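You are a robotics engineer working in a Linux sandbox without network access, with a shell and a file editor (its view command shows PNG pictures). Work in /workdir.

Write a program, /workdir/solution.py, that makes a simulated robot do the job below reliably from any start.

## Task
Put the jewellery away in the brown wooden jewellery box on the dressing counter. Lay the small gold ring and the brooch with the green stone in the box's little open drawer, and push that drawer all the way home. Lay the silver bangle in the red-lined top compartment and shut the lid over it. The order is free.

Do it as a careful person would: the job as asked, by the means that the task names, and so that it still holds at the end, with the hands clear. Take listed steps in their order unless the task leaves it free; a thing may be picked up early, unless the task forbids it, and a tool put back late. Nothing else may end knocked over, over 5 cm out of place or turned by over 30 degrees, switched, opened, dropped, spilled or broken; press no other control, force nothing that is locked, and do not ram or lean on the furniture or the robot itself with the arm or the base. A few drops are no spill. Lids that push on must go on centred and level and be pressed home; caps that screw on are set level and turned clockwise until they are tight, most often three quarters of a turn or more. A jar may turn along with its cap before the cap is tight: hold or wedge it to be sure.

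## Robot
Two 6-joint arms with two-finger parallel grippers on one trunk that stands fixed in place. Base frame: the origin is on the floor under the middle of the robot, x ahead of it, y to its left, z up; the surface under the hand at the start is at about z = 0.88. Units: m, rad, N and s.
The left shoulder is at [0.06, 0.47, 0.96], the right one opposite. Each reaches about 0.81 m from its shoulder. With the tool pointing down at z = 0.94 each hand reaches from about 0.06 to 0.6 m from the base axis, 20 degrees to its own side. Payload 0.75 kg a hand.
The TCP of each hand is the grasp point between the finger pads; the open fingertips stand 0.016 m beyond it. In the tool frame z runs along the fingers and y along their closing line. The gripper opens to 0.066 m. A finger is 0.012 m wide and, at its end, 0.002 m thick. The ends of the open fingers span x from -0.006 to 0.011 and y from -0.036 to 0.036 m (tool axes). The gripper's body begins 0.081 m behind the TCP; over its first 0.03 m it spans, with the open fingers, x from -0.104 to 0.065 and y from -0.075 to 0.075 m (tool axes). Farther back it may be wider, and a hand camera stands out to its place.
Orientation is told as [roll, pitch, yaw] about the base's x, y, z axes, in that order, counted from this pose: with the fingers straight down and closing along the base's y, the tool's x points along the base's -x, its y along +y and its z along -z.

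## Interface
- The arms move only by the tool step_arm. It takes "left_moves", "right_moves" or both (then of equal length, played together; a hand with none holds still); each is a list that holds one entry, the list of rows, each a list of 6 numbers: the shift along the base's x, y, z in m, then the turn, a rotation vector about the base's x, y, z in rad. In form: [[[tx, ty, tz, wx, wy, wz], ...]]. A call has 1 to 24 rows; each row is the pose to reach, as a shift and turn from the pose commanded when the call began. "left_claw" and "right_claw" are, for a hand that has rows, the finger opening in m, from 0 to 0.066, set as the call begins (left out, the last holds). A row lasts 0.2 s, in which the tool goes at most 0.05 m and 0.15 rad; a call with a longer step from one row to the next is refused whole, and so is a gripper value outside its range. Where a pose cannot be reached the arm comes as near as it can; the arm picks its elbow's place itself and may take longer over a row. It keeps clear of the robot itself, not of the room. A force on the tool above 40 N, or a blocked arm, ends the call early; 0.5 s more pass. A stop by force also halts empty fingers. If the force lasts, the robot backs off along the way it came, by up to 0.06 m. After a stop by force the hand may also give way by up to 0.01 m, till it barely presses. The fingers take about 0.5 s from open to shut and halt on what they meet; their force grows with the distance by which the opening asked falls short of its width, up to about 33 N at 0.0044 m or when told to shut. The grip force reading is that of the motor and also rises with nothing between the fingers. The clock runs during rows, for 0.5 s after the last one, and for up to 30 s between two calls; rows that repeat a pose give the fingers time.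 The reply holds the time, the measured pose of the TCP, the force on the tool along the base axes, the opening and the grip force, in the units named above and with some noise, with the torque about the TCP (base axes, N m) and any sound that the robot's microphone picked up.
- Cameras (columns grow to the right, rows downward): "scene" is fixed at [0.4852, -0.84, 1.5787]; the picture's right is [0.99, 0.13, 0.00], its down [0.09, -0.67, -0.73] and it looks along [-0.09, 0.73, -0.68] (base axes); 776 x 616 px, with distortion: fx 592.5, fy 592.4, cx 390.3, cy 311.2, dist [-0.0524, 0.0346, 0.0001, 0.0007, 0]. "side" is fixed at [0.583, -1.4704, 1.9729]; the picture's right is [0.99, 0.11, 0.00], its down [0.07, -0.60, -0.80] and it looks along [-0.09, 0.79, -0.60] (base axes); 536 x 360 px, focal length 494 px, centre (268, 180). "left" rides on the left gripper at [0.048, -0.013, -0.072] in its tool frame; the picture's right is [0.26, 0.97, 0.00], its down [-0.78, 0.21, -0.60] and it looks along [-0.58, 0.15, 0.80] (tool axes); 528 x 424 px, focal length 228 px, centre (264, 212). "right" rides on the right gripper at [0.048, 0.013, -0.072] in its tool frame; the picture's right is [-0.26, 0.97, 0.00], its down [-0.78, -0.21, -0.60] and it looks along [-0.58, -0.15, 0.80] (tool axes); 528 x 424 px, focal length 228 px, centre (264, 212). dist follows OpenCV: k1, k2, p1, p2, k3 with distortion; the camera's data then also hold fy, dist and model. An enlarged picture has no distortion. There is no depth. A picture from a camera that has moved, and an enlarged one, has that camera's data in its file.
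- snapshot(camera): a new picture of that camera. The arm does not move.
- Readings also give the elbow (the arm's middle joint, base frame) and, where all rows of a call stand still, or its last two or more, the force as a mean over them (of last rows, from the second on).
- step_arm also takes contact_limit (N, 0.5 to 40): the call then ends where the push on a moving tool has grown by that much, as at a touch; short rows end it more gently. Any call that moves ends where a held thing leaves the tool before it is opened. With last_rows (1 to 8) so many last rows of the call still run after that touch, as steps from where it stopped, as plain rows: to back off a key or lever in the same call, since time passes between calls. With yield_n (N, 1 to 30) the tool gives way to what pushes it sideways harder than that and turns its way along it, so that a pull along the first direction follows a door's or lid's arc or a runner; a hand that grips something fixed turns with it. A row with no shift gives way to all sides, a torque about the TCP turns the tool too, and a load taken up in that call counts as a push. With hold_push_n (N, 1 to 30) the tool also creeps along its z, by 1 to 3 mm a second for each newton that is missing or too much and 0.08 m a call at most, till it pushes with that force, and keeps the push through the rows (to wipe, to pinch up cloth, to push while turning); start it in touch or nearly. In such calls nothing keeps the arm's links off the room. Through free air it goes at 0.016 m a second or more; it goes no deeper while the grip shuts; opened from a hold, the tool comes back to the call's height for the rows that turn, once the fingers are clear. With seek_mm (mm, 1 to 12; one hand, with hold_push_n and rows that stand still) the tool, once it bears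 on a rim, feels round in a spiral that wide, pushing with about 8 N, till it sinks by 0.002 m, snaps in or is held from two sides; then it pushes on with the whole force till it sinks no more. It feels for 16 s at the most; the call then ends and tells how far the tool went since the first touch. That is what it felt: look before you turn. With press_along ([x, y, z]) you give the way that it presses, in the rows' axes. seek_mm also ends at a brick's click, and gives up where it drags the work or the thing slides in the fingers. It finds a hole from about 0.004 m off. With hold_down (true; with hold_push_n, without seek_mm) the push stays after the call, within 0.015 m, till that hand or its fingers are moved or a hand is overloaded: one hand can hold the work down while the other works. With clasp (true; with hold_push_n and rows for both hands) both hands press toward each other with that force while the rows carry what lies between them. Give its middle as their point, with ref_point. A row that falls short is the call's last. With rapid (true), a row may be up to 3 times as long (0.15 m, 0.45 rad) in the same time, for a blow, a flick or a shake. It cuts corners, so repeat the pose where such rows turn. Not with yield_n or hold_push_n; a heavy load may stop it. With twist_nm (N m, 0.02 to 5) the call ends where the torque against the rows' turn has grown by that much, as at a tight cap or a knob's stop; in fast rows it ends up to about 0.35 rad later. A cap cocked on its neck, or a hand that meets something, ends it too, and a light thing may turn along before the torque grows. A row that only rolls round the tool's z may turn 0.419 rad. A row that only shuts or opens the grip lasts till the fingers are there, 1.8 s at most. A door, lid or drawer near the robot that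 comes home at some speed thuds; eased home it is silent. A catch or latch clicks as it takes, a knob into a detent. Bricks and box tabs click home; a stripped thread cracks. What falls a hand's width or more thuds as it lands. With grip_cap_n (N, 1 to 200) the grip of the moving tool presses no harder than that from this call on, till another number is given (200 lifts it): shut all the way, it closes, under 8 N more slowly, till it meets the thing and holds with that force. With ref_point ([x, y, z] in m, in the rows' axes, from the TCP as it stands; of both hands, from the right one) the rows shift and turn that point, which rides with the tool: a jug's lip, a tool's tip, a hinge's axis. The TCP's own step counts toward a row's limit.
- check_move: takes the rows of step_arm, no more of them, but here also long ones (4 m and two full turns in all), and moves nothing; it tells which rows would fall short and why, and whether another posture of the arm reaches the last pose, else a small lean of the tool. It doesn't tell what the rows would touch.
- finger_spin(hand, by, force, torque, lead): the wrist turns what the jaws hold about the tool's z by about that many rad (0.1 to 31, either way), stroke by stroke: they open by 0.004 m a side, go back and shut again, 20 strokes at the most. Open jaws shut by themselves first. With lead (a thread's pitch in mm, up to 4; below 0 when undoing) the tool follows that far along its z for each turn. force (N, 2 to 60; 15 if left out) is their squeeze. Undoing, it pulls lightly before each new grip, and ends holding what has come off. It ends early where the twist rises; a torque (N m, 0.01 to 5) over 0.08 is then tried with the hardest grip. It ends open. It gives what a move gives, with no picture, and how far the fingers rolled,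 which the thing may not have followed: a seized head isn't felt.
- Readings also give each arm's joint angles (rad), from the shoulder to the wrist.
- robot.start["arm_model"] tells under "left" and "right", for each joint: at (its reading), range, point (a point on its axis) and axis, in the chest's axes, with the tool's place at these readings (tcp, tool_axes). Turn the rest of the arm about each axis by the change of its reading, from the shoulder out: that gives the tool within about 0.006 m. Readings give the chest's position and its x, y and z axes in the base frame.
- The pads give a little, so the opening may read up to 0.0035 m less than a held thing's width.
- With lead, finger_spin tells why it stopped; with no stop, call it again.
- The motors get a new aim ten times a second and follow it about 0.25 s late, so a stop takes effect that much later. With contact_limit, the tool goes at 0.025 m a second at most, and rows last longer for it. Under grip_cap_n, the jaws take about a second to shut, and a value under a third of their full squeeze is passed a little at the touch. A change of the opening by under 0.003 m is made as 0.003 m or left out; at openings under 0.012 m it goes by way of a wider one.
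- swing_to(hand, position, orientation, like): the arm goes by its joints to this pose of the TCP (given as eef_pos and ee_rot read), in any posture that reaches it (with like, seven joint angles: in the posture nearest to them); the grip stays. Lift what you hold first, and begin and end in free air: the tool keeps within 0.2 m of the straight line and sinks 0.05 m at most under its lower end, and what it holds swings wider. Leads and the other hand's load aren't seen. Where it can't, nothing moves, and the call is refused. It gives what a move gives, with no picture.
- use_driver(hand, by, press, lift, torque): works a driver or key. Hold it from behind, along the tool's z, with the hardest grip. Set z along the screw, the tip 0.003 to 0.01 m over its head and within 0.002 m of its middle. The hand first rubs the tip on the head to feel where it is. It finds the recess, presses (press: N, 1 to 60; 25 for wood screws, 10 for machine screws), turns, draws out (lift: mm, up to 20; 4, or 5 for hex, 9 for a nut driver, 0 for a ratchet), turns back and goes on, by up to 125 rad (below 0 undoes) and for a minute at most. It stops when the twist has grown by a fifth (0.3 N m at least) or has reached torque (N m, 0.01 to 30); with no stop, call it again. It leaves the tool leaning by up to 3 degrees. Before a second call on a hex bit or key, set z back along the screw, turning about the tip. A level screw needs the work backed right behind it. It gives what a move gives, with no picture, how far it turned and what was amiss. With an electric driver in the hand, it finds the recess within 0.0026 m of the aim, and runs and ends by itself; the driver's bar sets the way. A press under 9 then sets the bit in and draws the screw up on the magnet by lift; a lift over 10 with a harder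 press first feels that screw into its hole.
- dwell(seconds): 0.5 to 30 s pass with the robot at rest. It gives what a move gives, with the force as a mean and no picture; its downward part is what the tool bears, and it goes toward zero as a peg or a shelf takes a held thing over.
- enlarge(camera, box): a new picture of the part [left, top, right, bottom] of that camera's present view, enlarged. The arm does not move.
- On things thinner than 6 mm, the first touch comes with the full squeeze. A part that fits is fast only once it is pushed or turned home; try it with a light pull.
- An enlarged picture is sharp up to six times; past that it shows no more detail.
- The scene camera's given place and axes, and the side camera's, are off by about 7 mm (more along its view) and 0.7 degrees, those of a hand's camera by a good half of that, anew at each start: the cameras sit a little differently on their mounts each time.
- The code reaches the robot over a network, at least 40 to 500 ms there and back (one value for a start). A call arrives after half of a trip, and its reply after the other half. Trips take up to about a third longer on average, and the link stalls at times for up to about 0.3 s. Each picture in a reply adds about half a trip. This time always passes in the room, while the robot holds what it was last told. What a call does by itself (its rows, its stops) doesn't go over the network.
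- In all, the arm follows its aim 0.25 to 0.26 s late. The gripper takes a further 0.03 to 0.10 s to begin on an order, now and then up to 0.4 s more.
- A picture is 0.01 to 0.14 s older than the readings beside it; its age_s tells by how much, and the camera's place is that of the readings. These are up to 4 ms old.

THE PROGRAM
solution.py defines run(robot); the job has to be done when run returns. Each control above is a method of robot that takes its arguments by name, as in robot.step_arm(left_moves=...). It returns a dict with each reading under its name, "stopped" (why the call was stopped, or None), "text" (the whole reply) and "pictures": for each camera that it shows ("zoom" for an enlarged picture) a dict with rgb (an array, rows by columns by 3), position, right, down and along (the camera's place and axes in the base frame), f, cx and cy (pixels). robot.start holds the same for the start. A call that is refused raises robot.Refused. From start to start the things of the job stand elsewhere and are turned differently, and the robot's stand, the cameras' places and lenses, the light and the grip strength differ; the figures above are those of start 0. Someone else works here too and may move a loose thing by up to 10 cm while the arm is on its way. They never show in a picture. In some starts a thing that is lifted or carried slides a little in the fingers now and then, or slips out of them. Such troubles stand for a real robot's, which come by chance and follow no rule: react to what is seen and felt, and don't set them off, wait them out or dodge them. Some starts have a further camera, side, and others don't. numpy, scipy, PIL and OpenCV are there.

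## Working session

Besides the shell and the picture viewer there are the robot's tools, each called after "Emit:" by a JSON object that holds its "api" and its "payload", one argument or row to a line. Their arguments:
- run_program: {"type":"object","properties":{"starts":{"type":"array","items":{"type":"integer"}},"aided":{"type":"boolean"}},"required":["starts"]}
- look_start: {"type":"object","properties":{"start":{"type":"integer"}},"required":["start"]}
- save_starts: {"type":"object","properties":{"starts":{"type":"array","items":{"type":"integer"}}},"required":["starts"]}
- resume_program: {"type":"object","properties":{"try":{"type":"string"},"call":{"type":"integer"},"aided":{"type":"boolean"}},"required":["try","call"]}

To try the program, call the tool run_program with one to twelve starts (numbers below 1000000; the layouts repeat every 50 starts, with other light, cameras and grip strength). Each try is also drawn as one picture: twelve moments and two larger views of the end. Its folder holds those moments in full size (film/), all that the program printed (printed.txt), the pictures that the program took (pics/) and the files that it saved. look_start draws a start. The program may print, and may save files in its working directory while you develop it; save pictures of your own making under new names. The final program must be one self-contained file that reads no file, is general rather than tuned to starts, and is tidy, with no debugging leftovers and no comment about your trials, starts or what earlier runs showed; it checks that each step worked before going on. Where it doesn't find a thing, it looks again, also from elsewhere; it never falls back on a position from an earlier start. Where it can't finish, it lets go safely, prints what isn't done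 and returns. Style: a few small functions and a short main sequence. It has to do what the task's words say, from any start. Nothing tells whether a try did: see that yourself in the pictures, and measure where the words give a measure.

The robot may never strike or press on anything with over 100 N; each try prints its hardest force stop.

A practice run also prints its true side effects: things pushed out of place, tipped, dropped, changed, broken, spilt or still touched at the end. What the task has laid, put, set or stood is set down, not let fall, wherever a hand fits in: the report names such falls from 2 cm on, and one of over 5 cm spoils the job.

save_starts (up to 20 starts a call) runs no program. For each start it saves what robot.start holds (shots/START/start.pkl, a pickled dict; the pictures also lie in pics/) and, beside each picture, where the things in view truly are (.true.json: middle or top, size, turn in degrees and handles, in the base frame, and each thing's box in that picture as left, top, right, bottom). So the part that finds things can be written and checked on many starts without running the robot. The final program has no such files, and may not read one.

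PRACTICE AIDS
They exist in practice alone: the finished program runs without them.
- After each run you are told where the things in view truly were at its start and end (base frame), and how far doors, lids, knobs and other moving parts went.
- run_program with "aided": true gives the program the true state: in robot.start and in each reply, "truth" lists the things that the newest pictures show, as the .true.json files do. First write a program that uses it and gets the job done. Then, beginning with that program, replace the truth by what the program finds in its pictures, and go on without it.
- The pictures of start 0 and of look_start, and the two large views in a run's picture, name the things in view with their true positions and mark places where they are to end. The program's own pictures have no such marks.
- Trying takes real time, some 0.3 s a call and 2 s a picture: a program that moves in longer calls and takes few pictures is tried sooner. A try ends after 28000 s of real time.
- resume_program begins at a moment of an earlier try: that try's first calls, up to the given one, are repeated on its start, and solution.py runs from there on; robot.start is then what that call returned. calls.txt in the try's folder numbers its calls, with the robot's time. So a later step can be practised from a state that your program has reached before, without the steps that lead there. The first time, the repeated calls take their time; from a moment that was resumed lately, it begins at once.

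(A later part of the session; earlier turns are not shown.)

```bash
cd /workdir; cat src/80_steps.py src/90_main.py
```

```text
# ---------------------------------------------------------------- handling the pieces

def travel(arm, room, q):
    arm.move(find_path(arm, room, q), 0.6 if arm.load else 1.0, learn=False)


def view_from(arm, room, target, distances, favourite):
    travel(arm, room, viewpoint(arm, room, target, distances, favourite))
    arm.grip(OPEN)
    return arm.look()


def touch_down(arm, p, R):
    """Lower the tip in small steps to the surface near p. Returns where that is."""
    arm.go(p + 0.013 * UP, R)
    for height in np.arange(0.01, -0.025, -0.003):
        before = arm.pose()[0][2] - p[2]
        arm.move([arm.joints(p + height * UP, R)], learn=False)
        reached = arm.pose()[0][2] - p[2]
        if before - reached < 0.0015 and reached - height > (0.0015 if arm.bearing > 0 else 0.007):
            arm.move([arm.q], learn=False)
            return p + reached * UP
        if reached < -0.015:
            break
    raise Trouble("the fingers met nothing")


def sight(view, kind, place, reach, least):
    """Where a piece rests, near a place and at its height, or None where nothing has the least likeness."""
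    found = spot_piece(view, kind, place + kind.half * UP, (reach, reach))
    found = [spot for score, spot in found if score > least and norm((spot - place)[:2]) < reach]
    return found[0] - kind.half * UP if found else None


def locate(arm, view, kind, place, reach, least):
    """Like sight, but the piece's apparent size first tells the arm how high its hand truly is."""
    seen = sight(view, kind, place, reach, least)
    if seen is None:
        return None
    seen = arm.learn_height(*range_piece(view, kind, seen), place[2])
    return sight(arm.place_view(view, arm.error), kind, np.r_[seen[:2], place[2]], reach, least)


def check_hold(arm):
    if not arm.load.kind.fits(arm.opening):
        raise Trouble(f"the {arm.load.kind.name} is not in the hand")


def pick_up(arm, kind, middle, axes, aside):
    """Shut the fingers on a piece that lies at a pose and lift it. Its middle comes to be so far aside of them."""
    p, R = arm.pose()
    arm.grip(0.0)
    if not kind.fits(arm.opening):
        arm.grip(kind.width + SPARE)
        raise Trouble(f"the fingers missed the {kind.name}")
    arm.load = Load(kind, (middle - p) @ R * [1, 0, 1] + [0, aside, 0], R.T @ axes)
    arm.lift(HOVER)
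    check_hold(arm)


def take(arm, room, kind, place, middle, R):
    """Pick a piece up from about a place. The hand follows it by sight all the way down, and feels for the surface."""
    def tip():
        return resting_tip(kind, place, R, middle)

    def follow():
        seen = locate(arm, arm.look(), kind, place, 0.025, 0.15 if kind is BANGLE else 0.22)
        if seen is None:
            raise Trouble(f"the {kind.name} is not where it was")
        return seen

    arm.grip(kind.width + SPARE)
    travel(arm, room, arm.joints(tip() + HOVER * UP, R))
    arm.misses.append(R[:, 1])
    place = follow()
    for _ in range(3):
        arm.go(tip() + 0.018 * UP, R, 0.002)
        before, place = place, follow()
        if norm(place - before) < 0.004:
            break
    for _ in range(4):
        if abs(place[2] - COUNTER - DRAWER_RIM) < 0.001:
            arm.go(tip() - 0.002 * UP, R, 0.002)
        else:
            place = place + touch_down(arm, tip(), R) - tip()
        seen = sight(arm.look(), kind, place, 0.018, 0.22)
        place = place if seen is None else seen
        off = np.abs((tip() - arm.pose()[0]) @ R)
        if off[0] < 0.003 + 0.1 * kind.offset and off[1] < 0.0045:
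            break
        arm.lift(0.016)
    else:
        raise Trouble(f"the fingers do not get round the {kind.name}")
    pick_up(arm, kind, place + kind.half * UP, np.eye(3), middle[1])
    arm.misses.clear()


def take_on_edge(arm, room, kind, middle, axes):
    """Pick up a piece that leans or stands on its edge, across its level diameter."""
    flip, pitch, aside = grid([0, np.pi], TILTS, [0, 0.002, 0.004]).T
    heading = about(2, np.arctan2(-axes[0, 1], axes[1, 1]))
    R = heading @ about(2, flip) @ about(1, pitch) @ DOWN
    p = middle + 0.007 * R[..., 2] + aside[:, None] * heading[:, 0]
    best = cheapest(rate(arm, room, p, R, kind.width + SPARE) + (pitch / 0.5) ** 2 + 1000 * aside, f"take the {kind.name}")
    p, R = p[best], R[best]
    arm.grip(kind.width + SPARE)
    travel(arm, room, arm.joints(p + HOVER * UP, R))
    for height in (0.025, 0.012, 0):
        arm.go(p + height * UP, R, 0.002)
    pick_up(arm, kind, middle, axes, 0)


def check_load(arm, view):
    """See how the piece sits in the fingers, in case it has slid."""
    check_hold(arm)
    load = arm.load
    own = replace(view, p=(arm.lens - load.middle) @ load.axes, R=load.axes.T @ arm.lens_axes)
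    seen = sight(own, load.kind, -load.kind.half * UP, 0.015, 0.25)
    if seen is not None:
        load.middle = load.middle + load.axes @ (seen * [1, 1, 0]) * [1, 0, 1]


def let_go(arm):
    width, arm.load = max(arm.load.kind.width, arm.opening), None
    arm.grip(width + RELEASE)
    arm.lift(HIGH)


def set_on_counter(arm, room, places):
    """Set the piece in the hand down on one of the places. Returns that place."""
    place, R, askew = choose_laying(arm, room, places)
    p = resting_tip(arm.load.kind, place, R, arm.load.middle, askew)
    travel(arm, room, arm.joints(p + HOVER * UP, R))
    touch_down(arm, p, R)
    let_go(arm)
    return place


def lay_in_box(arm, room, places):
    """Lower the piece in the hand to one of the places, finding the box anew on the way. Returns that place."""
    place, R, askew = choose_laying(arm, room, places)
    local = room.box.local(place)

    def tip():
        return resting_tip(arm.load.kind, room.box.world(local), R, arm.load.middle, askew)

    over_lid = room.box.local(arm.pose()[0])[0] < FRONT < local[0]
    travel(arm, room, arm.joints(tip() + (HIGH + 0.025 * over_lid) * UP, R))
    for height in (HOVER + 0.005, 0.018):
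        view = arm.look()
        check_load(arm, view)
        before, room.box = room.box, arm.see_box(view, room)
        if (np.abs(room.box.state - before.state) > [0.02, 0.02, 0.15, 0.01, 0.2]).any():
            raise Trouble("the box is not as it was")
        arm.go(tip() + height * UP, R, 0.0015)
    arm.go(tip() + 0.006 * UP, R, 0.0025, 2)
    check_hold(arm)
    let_go(arm)
    return room.box.world(local)


# ---------------------------------------------------------------- shutting the box

STRADDLE, RUN_UP = 0.046, 0.007
# Where the drawer may be pushed: on the knob's end, or on its face beside the knob.
PUSH_SPOTS = np.r_[[KNOB_END], grid([FRONT], [-0.055, -0.03, 0.03, 0.055], [0.028])]


def astride_lid(box, angle, across, R):
    """Where the tip is when the lid's edge, at that angle, leans on the front finger: on its very end when nearly shut."""
    edge = box.world(HINGE + np.stack(np.broadcast_arrays(0.1015 * np.cos(angle), across, 0.1015 * np.sin(angle)), -1))
    forth = R[..., 1] * np.sign(R[..., 1] @ box.axes[:, 0])[..., None]
    return edge + np.interp(angle, [0, 0.2, 0.6, 1], [0.004, 0.012, 0.012, 0.017]) * R[..., 2] - STRADDLE / 2 * forth


def choose_lid_hold(arms, room):
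    """The arm, the place across the lid and the tool's axes for the whole swing."""
    box, across = room.box, np.array([-0.05, 0, 0.05])[:, None]
    lean, side, pitch = grid(np.radians([22, 30, 37]), [-np.pi / 2, np.pi / 2], TILTS).T
    R = box.axes @ about(1, lean) @ about(2, side) @ about(1, pitch) @ DOWN
    costs = 15 * np.abs(across) + (pitch / 0.6) ** 2 + ((lean - 0.45) / 0.2) ** 2
    for angle in np.linspace(box.lid, 0.25, 3):
        p = astride_lid(box, angle, across, R)
        costs = costs + np.array([rate(arm, room.having(replace(box, lid=0)), p, np.broadcast_to(R, p.shape + (3,)), STRADDLE)
                                  for arm in arms])
    which, place, best = cheapest(costs, "shut the lid")
    return arms[which], across[place, 0], R[best]


def lower_lid(arm, room, across, R):
    """Swing the lid down between the fingers: the rear one pushes it, and the front one keeps it from falling."""
    box = room.box
    start = astride_lid(box, box.lid - 0.13, across, R)
    arm.grip(STRADDLE)
    travel(arm, room, arm.joints(start - 0.045 * R[:, 2], R))
    arm.go(start - 0.03 * R[:, 2], R)
    arm.go(start, R, tries=2)
    path = [astride_lid(box, angle, across, R) for angle in np.linspace(box.lid - 0.13, 0.03, 14)]
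    arm.move([arm.joints(p, R) for p in path], 0.15, learn=False)
    arm.move([arm.joints(arm.pose()[0] + box.axes @ [0.012, 0, -0.004], R)], 0.04, learn=False)
    room.box = replace(box, lid=0.0)
    arm.lift(HOVER)


def at_drawer(box, out, spot, R):
    """Where the tip of the shut fingers is as their side touches a spot of the drawer, when that is so far out."""
    forth = box.axes[:, 0]
    thickness = np.abs(forth @ R) @ [0.008, 0.0055, 0]
    return box.world(spot + [out, 0, 0]) + 0.008 * R[..., 2] + thickness[..., None] * forth


def choose_stroke(arm, room, start, end):
    """The cost of pushing the drawer from so far out to so far, and that stroke: its end, spot, first and last axes."""
    box, spots, R = room.box, PUSH_SPOTS[:None if end else 1, None], TURNS.reshape(-1, 3, 3)
    starts, ends = (rate(arm, room.having(replace(box, drawer=out - KNOB)), at_drawer(box, out, spots, R),
                         np.broadcast_to(R, (len(spots),) + R.shape), 0)
                    + 15 * np.abs(spots[..., 1]) + 2 * (box.axes[:, 0] @ R)[:, 0] ** 2 + 1 + R[:, 2, 2]
                    for out in (start + RUN_UP, end))
    spot = (starts.min(1) + ends.min(1)).argmin()
    last = (ends[spot] + 0.5 * np.minimum(starts[spot], 5)).argmin()
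    costs = starts[spot] + (Rotation.from_matrix(R @ R[last].T).magnitude() / 0.4) ** 2
    return costs.min() + ends[spot, last], (end, PUSH_SPOTS[spot], R[costs.argmin()], R[last])


def choose_hold_down(arm, room):
    """The cost of holding the box down, and how: the point on the shut lid and the tool's axes."""
    spots = grid([-0.028, 0, 0.028], np.linspace(-0.06, 0.06, 5), [LID_TOP])
    toward = np.arctan2(*(room.box.world(0 * UP) - arm.base)[1::-1])
    yaw, lean, spin = grid(toward + np.radians([-40, -20, 0, 20, 40]), np.radians(np.arange(0, 76, 12.5)), YAWS[::3]).T
    R = about(2, yaw) @ about(1, -lean) @ about(2, spin) @ DOWN
    p = room.box.world(spots)[:, None] + 0.005 * np.sin(lean)[:, None] * UP
    costs = rate(arm, room, p + 0.01 * UP, np.broadcast_to(R, p.shape + (3,)), 0) + 0.5 * lean ** 2
    costs += np.abs(spots[:, None]) @ [15, 35, 0]
    spot, best = np.unravel_index(costs.argmin(), costs.shape)
    return costs.min(), (p[spot, best], R[best])


def choose_shutting(arms, room):
    """The arm that pushes the drawer, its strokes, and how the other one holds the box."""
    box, options = room.box, []
    stops = [box.drawer, 0.025, 0] if box.drawer > 0.035 else [box.drawer, 0]
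    for arm in arms:
        costs, strokes = zip(*[choose_stroke(arm, room, start, end) for start, end in zip(stops, stops[1:])])
        postures = np.array([arm.joints(at_drawer(box, end, spot, R), R) for end, spot, _, R in strokes])
        more, hold = choose_hold_down(arm.other, room.shared_with(arm, postures))
        options.append((sum(costs) + more, arm, strokes, hold))
    return options[cheapest(np.array([option[0] for option in options]), "shut the drawer")[0]][1:]


def hold_down(arm, room, p, R):
    """Press the lid home with the shut fingers and keep pressing, so that the box cannot slide."""
    arm.grip(0.0)
    travel(arm, room, arm.joints(p + HOVER * UP, R))
    touch_down(arm, p, R)
    arm.send(np.array([arm.aim] * 12), hold_push_n=14, press_along=[0, 0, -1], hold_down=True)


def press_home(arm, home, R, way):
    """Push on in small steps till the tip falls behind its aim or the force rises, or the tip is well past home."""
    felt = []
    for depth in np.arange(-0.008, 0.017, 0.002):
        arm.move([arm.joints(home + depth * way, R)], learn=False)
        reached = (arm.pose()[0] - home) @ way
        felt.append([depth - reached, -arm.force @ way])
        lag, push = felt[-1] - np.median(felt, 0)
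        if reached > 0.006 or lag > 0.007 or reached > -0.004 and (lag > 0.004 or push > 6.5 or norm(arm.force) > 37):
            return


def push_drawer(arm, room, end, spot, first, last):
    """Push the drawer in till it is so far out. The last stroke feels for the stop."""
    def tip(out, R):
        return at_drawer(room.box, out, spot, R)

    arm.grip(0.0)
    travel(arm, room, arm.joints(tip(room.box.drawer + RUN_UP, first) - 0.05 * first[:, 2], first))
    with suppress(Trouble):  # from so near, too little of the box's outline may show
        room.box = arm.see_box(arm.look(), room)
    outs = np.linspace(room.box.drawer + RUN_UP, max(end, 0.01), 5)
    turns = turn(np.linspace(0, 1, 5)[:, None] * Rotation.from_matrix(last @ first.T).as_rotvec()) @ first
    for back in (0.022, 0):
        arm.go(tip(outs[0], first) - back * first[:, 2], first)
    arm.move([arm.joints(tip(out, R), R) for out, R in zip(outs, turns)], 0.1, learn=False)
    if not end:
        press_home(arm, tip(0, last), last, -room.box.axes[:, 0])
    room.box = replace(room.box, drawer=end)
    arm.move([arm.joints(tip(end + RUN_UP, last) - back * last[:, 2], last) for back in (0, 0.05)], 0.4, learn=False)


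# ---------------------------------------------------------------- the job

PIECES = (BANGLE, BROOCH, RING)


def candidates(view, box, kind, around, taken):
    """Where a piece may lie near a point, on the counter or in or on the box: [(score, place), ...], best first."""
    found = []
    for height in (0.002, DRAWER_FLOOR, DRAWER_RIM, LID_TOP if box.covered else TOP_FLOOR):
        if height < 0.005 or box.distance(around) < 0.1:
            for score, spot in spot_piece(view, kind, np.r_[around[:2], COUNTER + height + kind.half], (0.13, 0.13)):
                rests = abs(box.height_under(spot, kind.radius - 0.004) - height) < 0.004
                if rests and all(norm(spot - box.world(other)) > 0.02 for other in taken):
                    found.append((score * (0.8 if height == DRAWER_RIM else 1), spot - kind.half * UP))
    return sorted(found, key=lambda pair: -pair[0])


class Job:
    """What is known: the room, where loose pieces were last seen, where any fell, and where in the box the others lie."""

    def __init__(self, robot):
        self.robot, self.arms = robot, [Arm(robot, "right"), Arm(robot, "left")]
        self.arms[0].other, self.arms[1].other = self.arms[::-1]
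        self.room, self.loose, self.fallen, self.laid, self.upset = None, {}, {}, {}, False

    def park(self, arm):
        if not arm.parked:
            arm.move(find_path(arm, self.room, arm.rest) if self.room else [arm.rest], learn=False)

    def fixed_views(self):
        """Views from the fixed cameras. The arms may hide something, so they are parked now here and now there."""
        for swing in (PARKED[0], 0.4):
            for arm in self.arms:
                arm.rest[0] = swing * arm.side
                self.park(arm)
            for camera in ("scene", "side"):
                if camera in self.robot.start["pictures"]:
                    yield make_view(self.robot.snapshot(camera=camera)["pictures"][camera])

    def survey(self):
        """Find the box, and at first the counter's edge, with a fixed camera."""
        for view in self.fixed_views():
            if self.room:
                likes = [self.room.box, *self.room.box.variants()]
                fits = [fit_box(view, guess) for like in likes for guess in (like, search_box(view, like, 0.61))]
                box, share = fits[np.argmax([share + 0.05 * (number < 2) for number, (_, share) in enumerate(fits)])]
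            else:
                box, share = fit_box(view, search_box(view, Box(0, 0, 0), np.pi))
            if share > 0.45:
                self.room = self.room.having(box) if self.room else Room(view, box)
                return
        raise Trouble("the box is not to be seen")

    def inspect_box(self, arm):
        box = self.room.box
        view = view_from(arm, self.room, box.world([0.05, 0, 0.035]), (0.25, 0.32, 0.39), box.axes @ [0.25, 0, 0.97])
        self.room.box = arm.see_box(view, self.room, box.variants())
        return arm.place_view(view, arm.error)

    def use(self, arm):
        """Get the other arm out of the way, and let this one learn where it is."""
        self.park(arm.other)
        if not arm.knows_box:
            self.inspect_box(arm)

    def leads(self, kind):
        """Places worth a close look for a piece: where it was, what the fixed camera takes for jewellery, the rest."""
        if kind in self.loose:
            yield self.loose[kind]
        view, middle = next(self.fixed_views()), np.array([0.47, 0, COUNTER + 0.007])
        found = [pair for other in PIECES if other not in self.laid
                 for pair in spot_piece(view, other, middle, (0.25, 0.65), 0.0015)[:3]]
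        yield from (spot for _, spot in sorted(found, key=lambda pair: -pair[0]))
        yield self.room.box.world([0, 0, 0])
        yield from grid(self.room.front + np.array([0.12, 0.28]), [-0.4, -0.2, 0, 0.2, 0.4], [COUNTER])

    def arm_for(self, place):
        """The arm that is nearer to a place, ready for use."""
        arm = min(self.arms, key=lambda arm: norm(arm.base - place) + 0.15 * arm.parked)
        self.use(arm)
        return arm

    def look_at(self, arm, place):
        if norm(self.room.box.local(place)[:2] - [0.03, 0]) < 0.09:
            return self.inspect_box(arm)
        toward = (arm.base - place) * [0.5, 0.5, 0] + UP
        return view_from(arm, self.room, place, (0.2, 0.26, 0.34), toward / norm(toward))

    def look_down(self, arm, place):
        view = view_from(arm, self.room, place, (0.2, 0.26), UP)
        if self.room.box.distance(place) < 0.06:
            with suppress(Trouble):
                self.room.box = arm.see_box(view, self.room)
        return arm.place_view(view, arm.error)

    def set_aside(self, arm):
        kind = arm.load.kind
        others = [place for other, place in self.loose.items() if other is not kind]
        self.loose[kind] = set_on_counter(arm, self.room, staging_places(self.room, [arm], others))

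    def lay_flat(self, kind):
        """Look straight down round the place where a piece fell. If it leans or stands there, set it down flat."""
        for place in self.fallen[kind] + 0.08 * np.r_[[0 * UP], circle(5)]:
            arm = self.arm_for(place)
            view = self.look_down(arm, place)
            if pose := spot_on_edge(view, self.room, kind, place):
                view = self.look_down(arm, pose[0])
                pose = spot_on_edge(view, self.room, kind, pose[0])
            flat = candidates(view, self.room.box, kind, place, self.laid.values())
            if flat and flat[0][0] > 0.5:
                self.loose[kind] = flat[0][1]
                return
            if pose and pose[1][2, 2] < 0.87:
                take_on_edge(arm, self.room, kind, *pose)
                self.set_aside(arm)
                self.fallen[kind] = self.loose[kind]
                return

    def find(self, kind):
        """Look with a hand till a piece is seen in an enlarged picture, noting others that lie about. Returns the view."""
        visited = []
        for lead in self.leads(kind):
            if any(norm(lead - other) < 0.08 for other in visited[1:]):
                continue
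            visited.append(lead)
            arm = self.arm_for(lead)
            view = self.look_at(arm, lead)
            found = {other: candidates(view, self.room.box, other, lead, self.laid.values())
                     for other in PIECES if other not in self.laid}
            seen = {other: pairs[0][1] for other, pairs in found.items() if pairs and pairs[0][0] > 0.7}
            for _, place in found[kind][:3]:
                seen[kind] = locate(arm, arm.look(view.frame(place, kind.radius + 0.025)), kind, place, 0.012, 0.4)
                if seen[kind] is not None:
                    self.loose.update(seen)
                    self.room.flatten(seen)
                    return arm.place_view(view, arm.error)
        raise Trouble(f"the {kind.name} is not to be seen")

    def stow(self, kind):
        """Bring a piece into the box, by way of the counter if need be, and see it lying there."""
        for _ in range(4):
            if kind in self.fallen and kind is not BANGLE:
                self.lay_flat(kind)
            view, room = self.find(kind), self.room
            if is_home(room.box, kind, self.loose[kind]):
                self.laid[kind] = room.box.local(self.loose.pop(kind))
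                return
            if kind in self.fallen:
                self.fallen[kind] = self.loose[kind]
            others = [place for other, place in self.loose.items() if other is not kind]
            arm, middle, R, spot = choose_grip(self.arms, room, kind, self.loose[kind], view, homes(room.box, kind, self.laid), others)
            self.use(arm)
            take(arm, room, kind, self.loose[kind], middle, R)
            self.fallen.pop(kind, None)
            places = homes(room.box, kind, self.laid) if spot is None else spot[None]
            self.loose[kind] = (lay_in_box if places[0, 2] > COUNTER else set_on_counter)(arm, room, places)
        raise Trouble(f"the {kind.name} does not get into the box")

    def shut_lid(self):
        if self.room.box.lid > 0.35:
            arm, *how = choose_lid_hold(self.arms, self.room)
            self.use(arm)
            lower_lid(arm, self.room, *how)
            self.inspect_box(arm)
        if self.room.box.lid > 0.35:
            raise Trouble("the lid is still open")

    def box_is_shut(self):
        """Look at the drawer and the lid with the hand that is nearer to the box's front."""
        arm = min(self.arms, key=lambda arm: norm(arm.base - self.room.box.world([0.25, 0, 0])))
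        self.park(arm.other)
        view, box = self.inspect_box(arm), self.room.box
        if box.drawer < 0.012:
            box.drawer = max(drawer_by_knob(view, box), 0)
        return box.drawer < 0.0025 and box.covered

    def shut_drawer(self):
        """One hand pushes the drawer while the other holds the box down by its lid."""
        if self.box_is_shut():
            return
        for arm in sorted(self.arms, key=lambda arm: arm.parked):
            self.use(arm)
        arm, strokes, hold = choose_shutting(self.arms, self.room)
        self.park(arm)
        hold_down(arm.other, self.room, *hold)
        for stroke in strokes:
            push_drawer(arm, self.room, *stroke)
        arm.other.reset_aim()
        arm.other.lift(HOVER)
        if not self.box_is_shut():
            raise Trouble("the drawer or the lid is not home")

    def back_off(self):
        """Raise the hands, and set down on the counter what one of them still holds."""
        for arm in self.arms:
            if not arm.parked:
                arm.reset_aim()
                arm.lift(HOVER)
            if arm.load and arm.opening < 0.003:
                self.loose[arm.load.kind] = self.fallen[arm.load.kind] = np.r_[arm.pose()[0][:2], COUNTER]
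                arm.load = None
            if arm.load:
                self.set_aside(arm)

    def attempt(self, step):
        """Do a step, after a trouble again from a fresh look. Tells whether it was done."""
        for number in range(8):
            try:
                if self.upset:
                    self.back_off()
                if self.upset or not self.room:
                    self.survey()
                if number in (2, 4, 6):
                    for arm in self.arms:
                        arm.forget()
                step()
                self.upset = False
                return True
            except (Trouble, self.robot.Refused) as trouble:
                self.upset = True
                print(f"Trouble: {trouble}.")
        return False

    def withdraw(self):
        if any(arm.load for arm in self.arms):
            raise Trouble("a hand is not empty")
        for arm in self.arms:
            self.park(arm)


def run(robot):
    job = Job(robot)
    steps = {"lay the bangle in the top": partial(job.stow, BANGLE),
             "shut the lid": job.shut_lid,
             "lay the brooch in the drawer": partial(job.stow, BROOCH),
             "lay the ring in the drawer": partial(job.stow, RING),
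             "shut the drawer": job.shut_drawer}
    for arm in job.arms:
        arm.reset_aim()
    undone = list(dropwhile(lambda name: job.attempt(steps[name]), steps))
    job.attempt(job.withdraw)
    print("Not done: " + "; ".join(undone) + "." if undone else "The jewellery is put away.")
```

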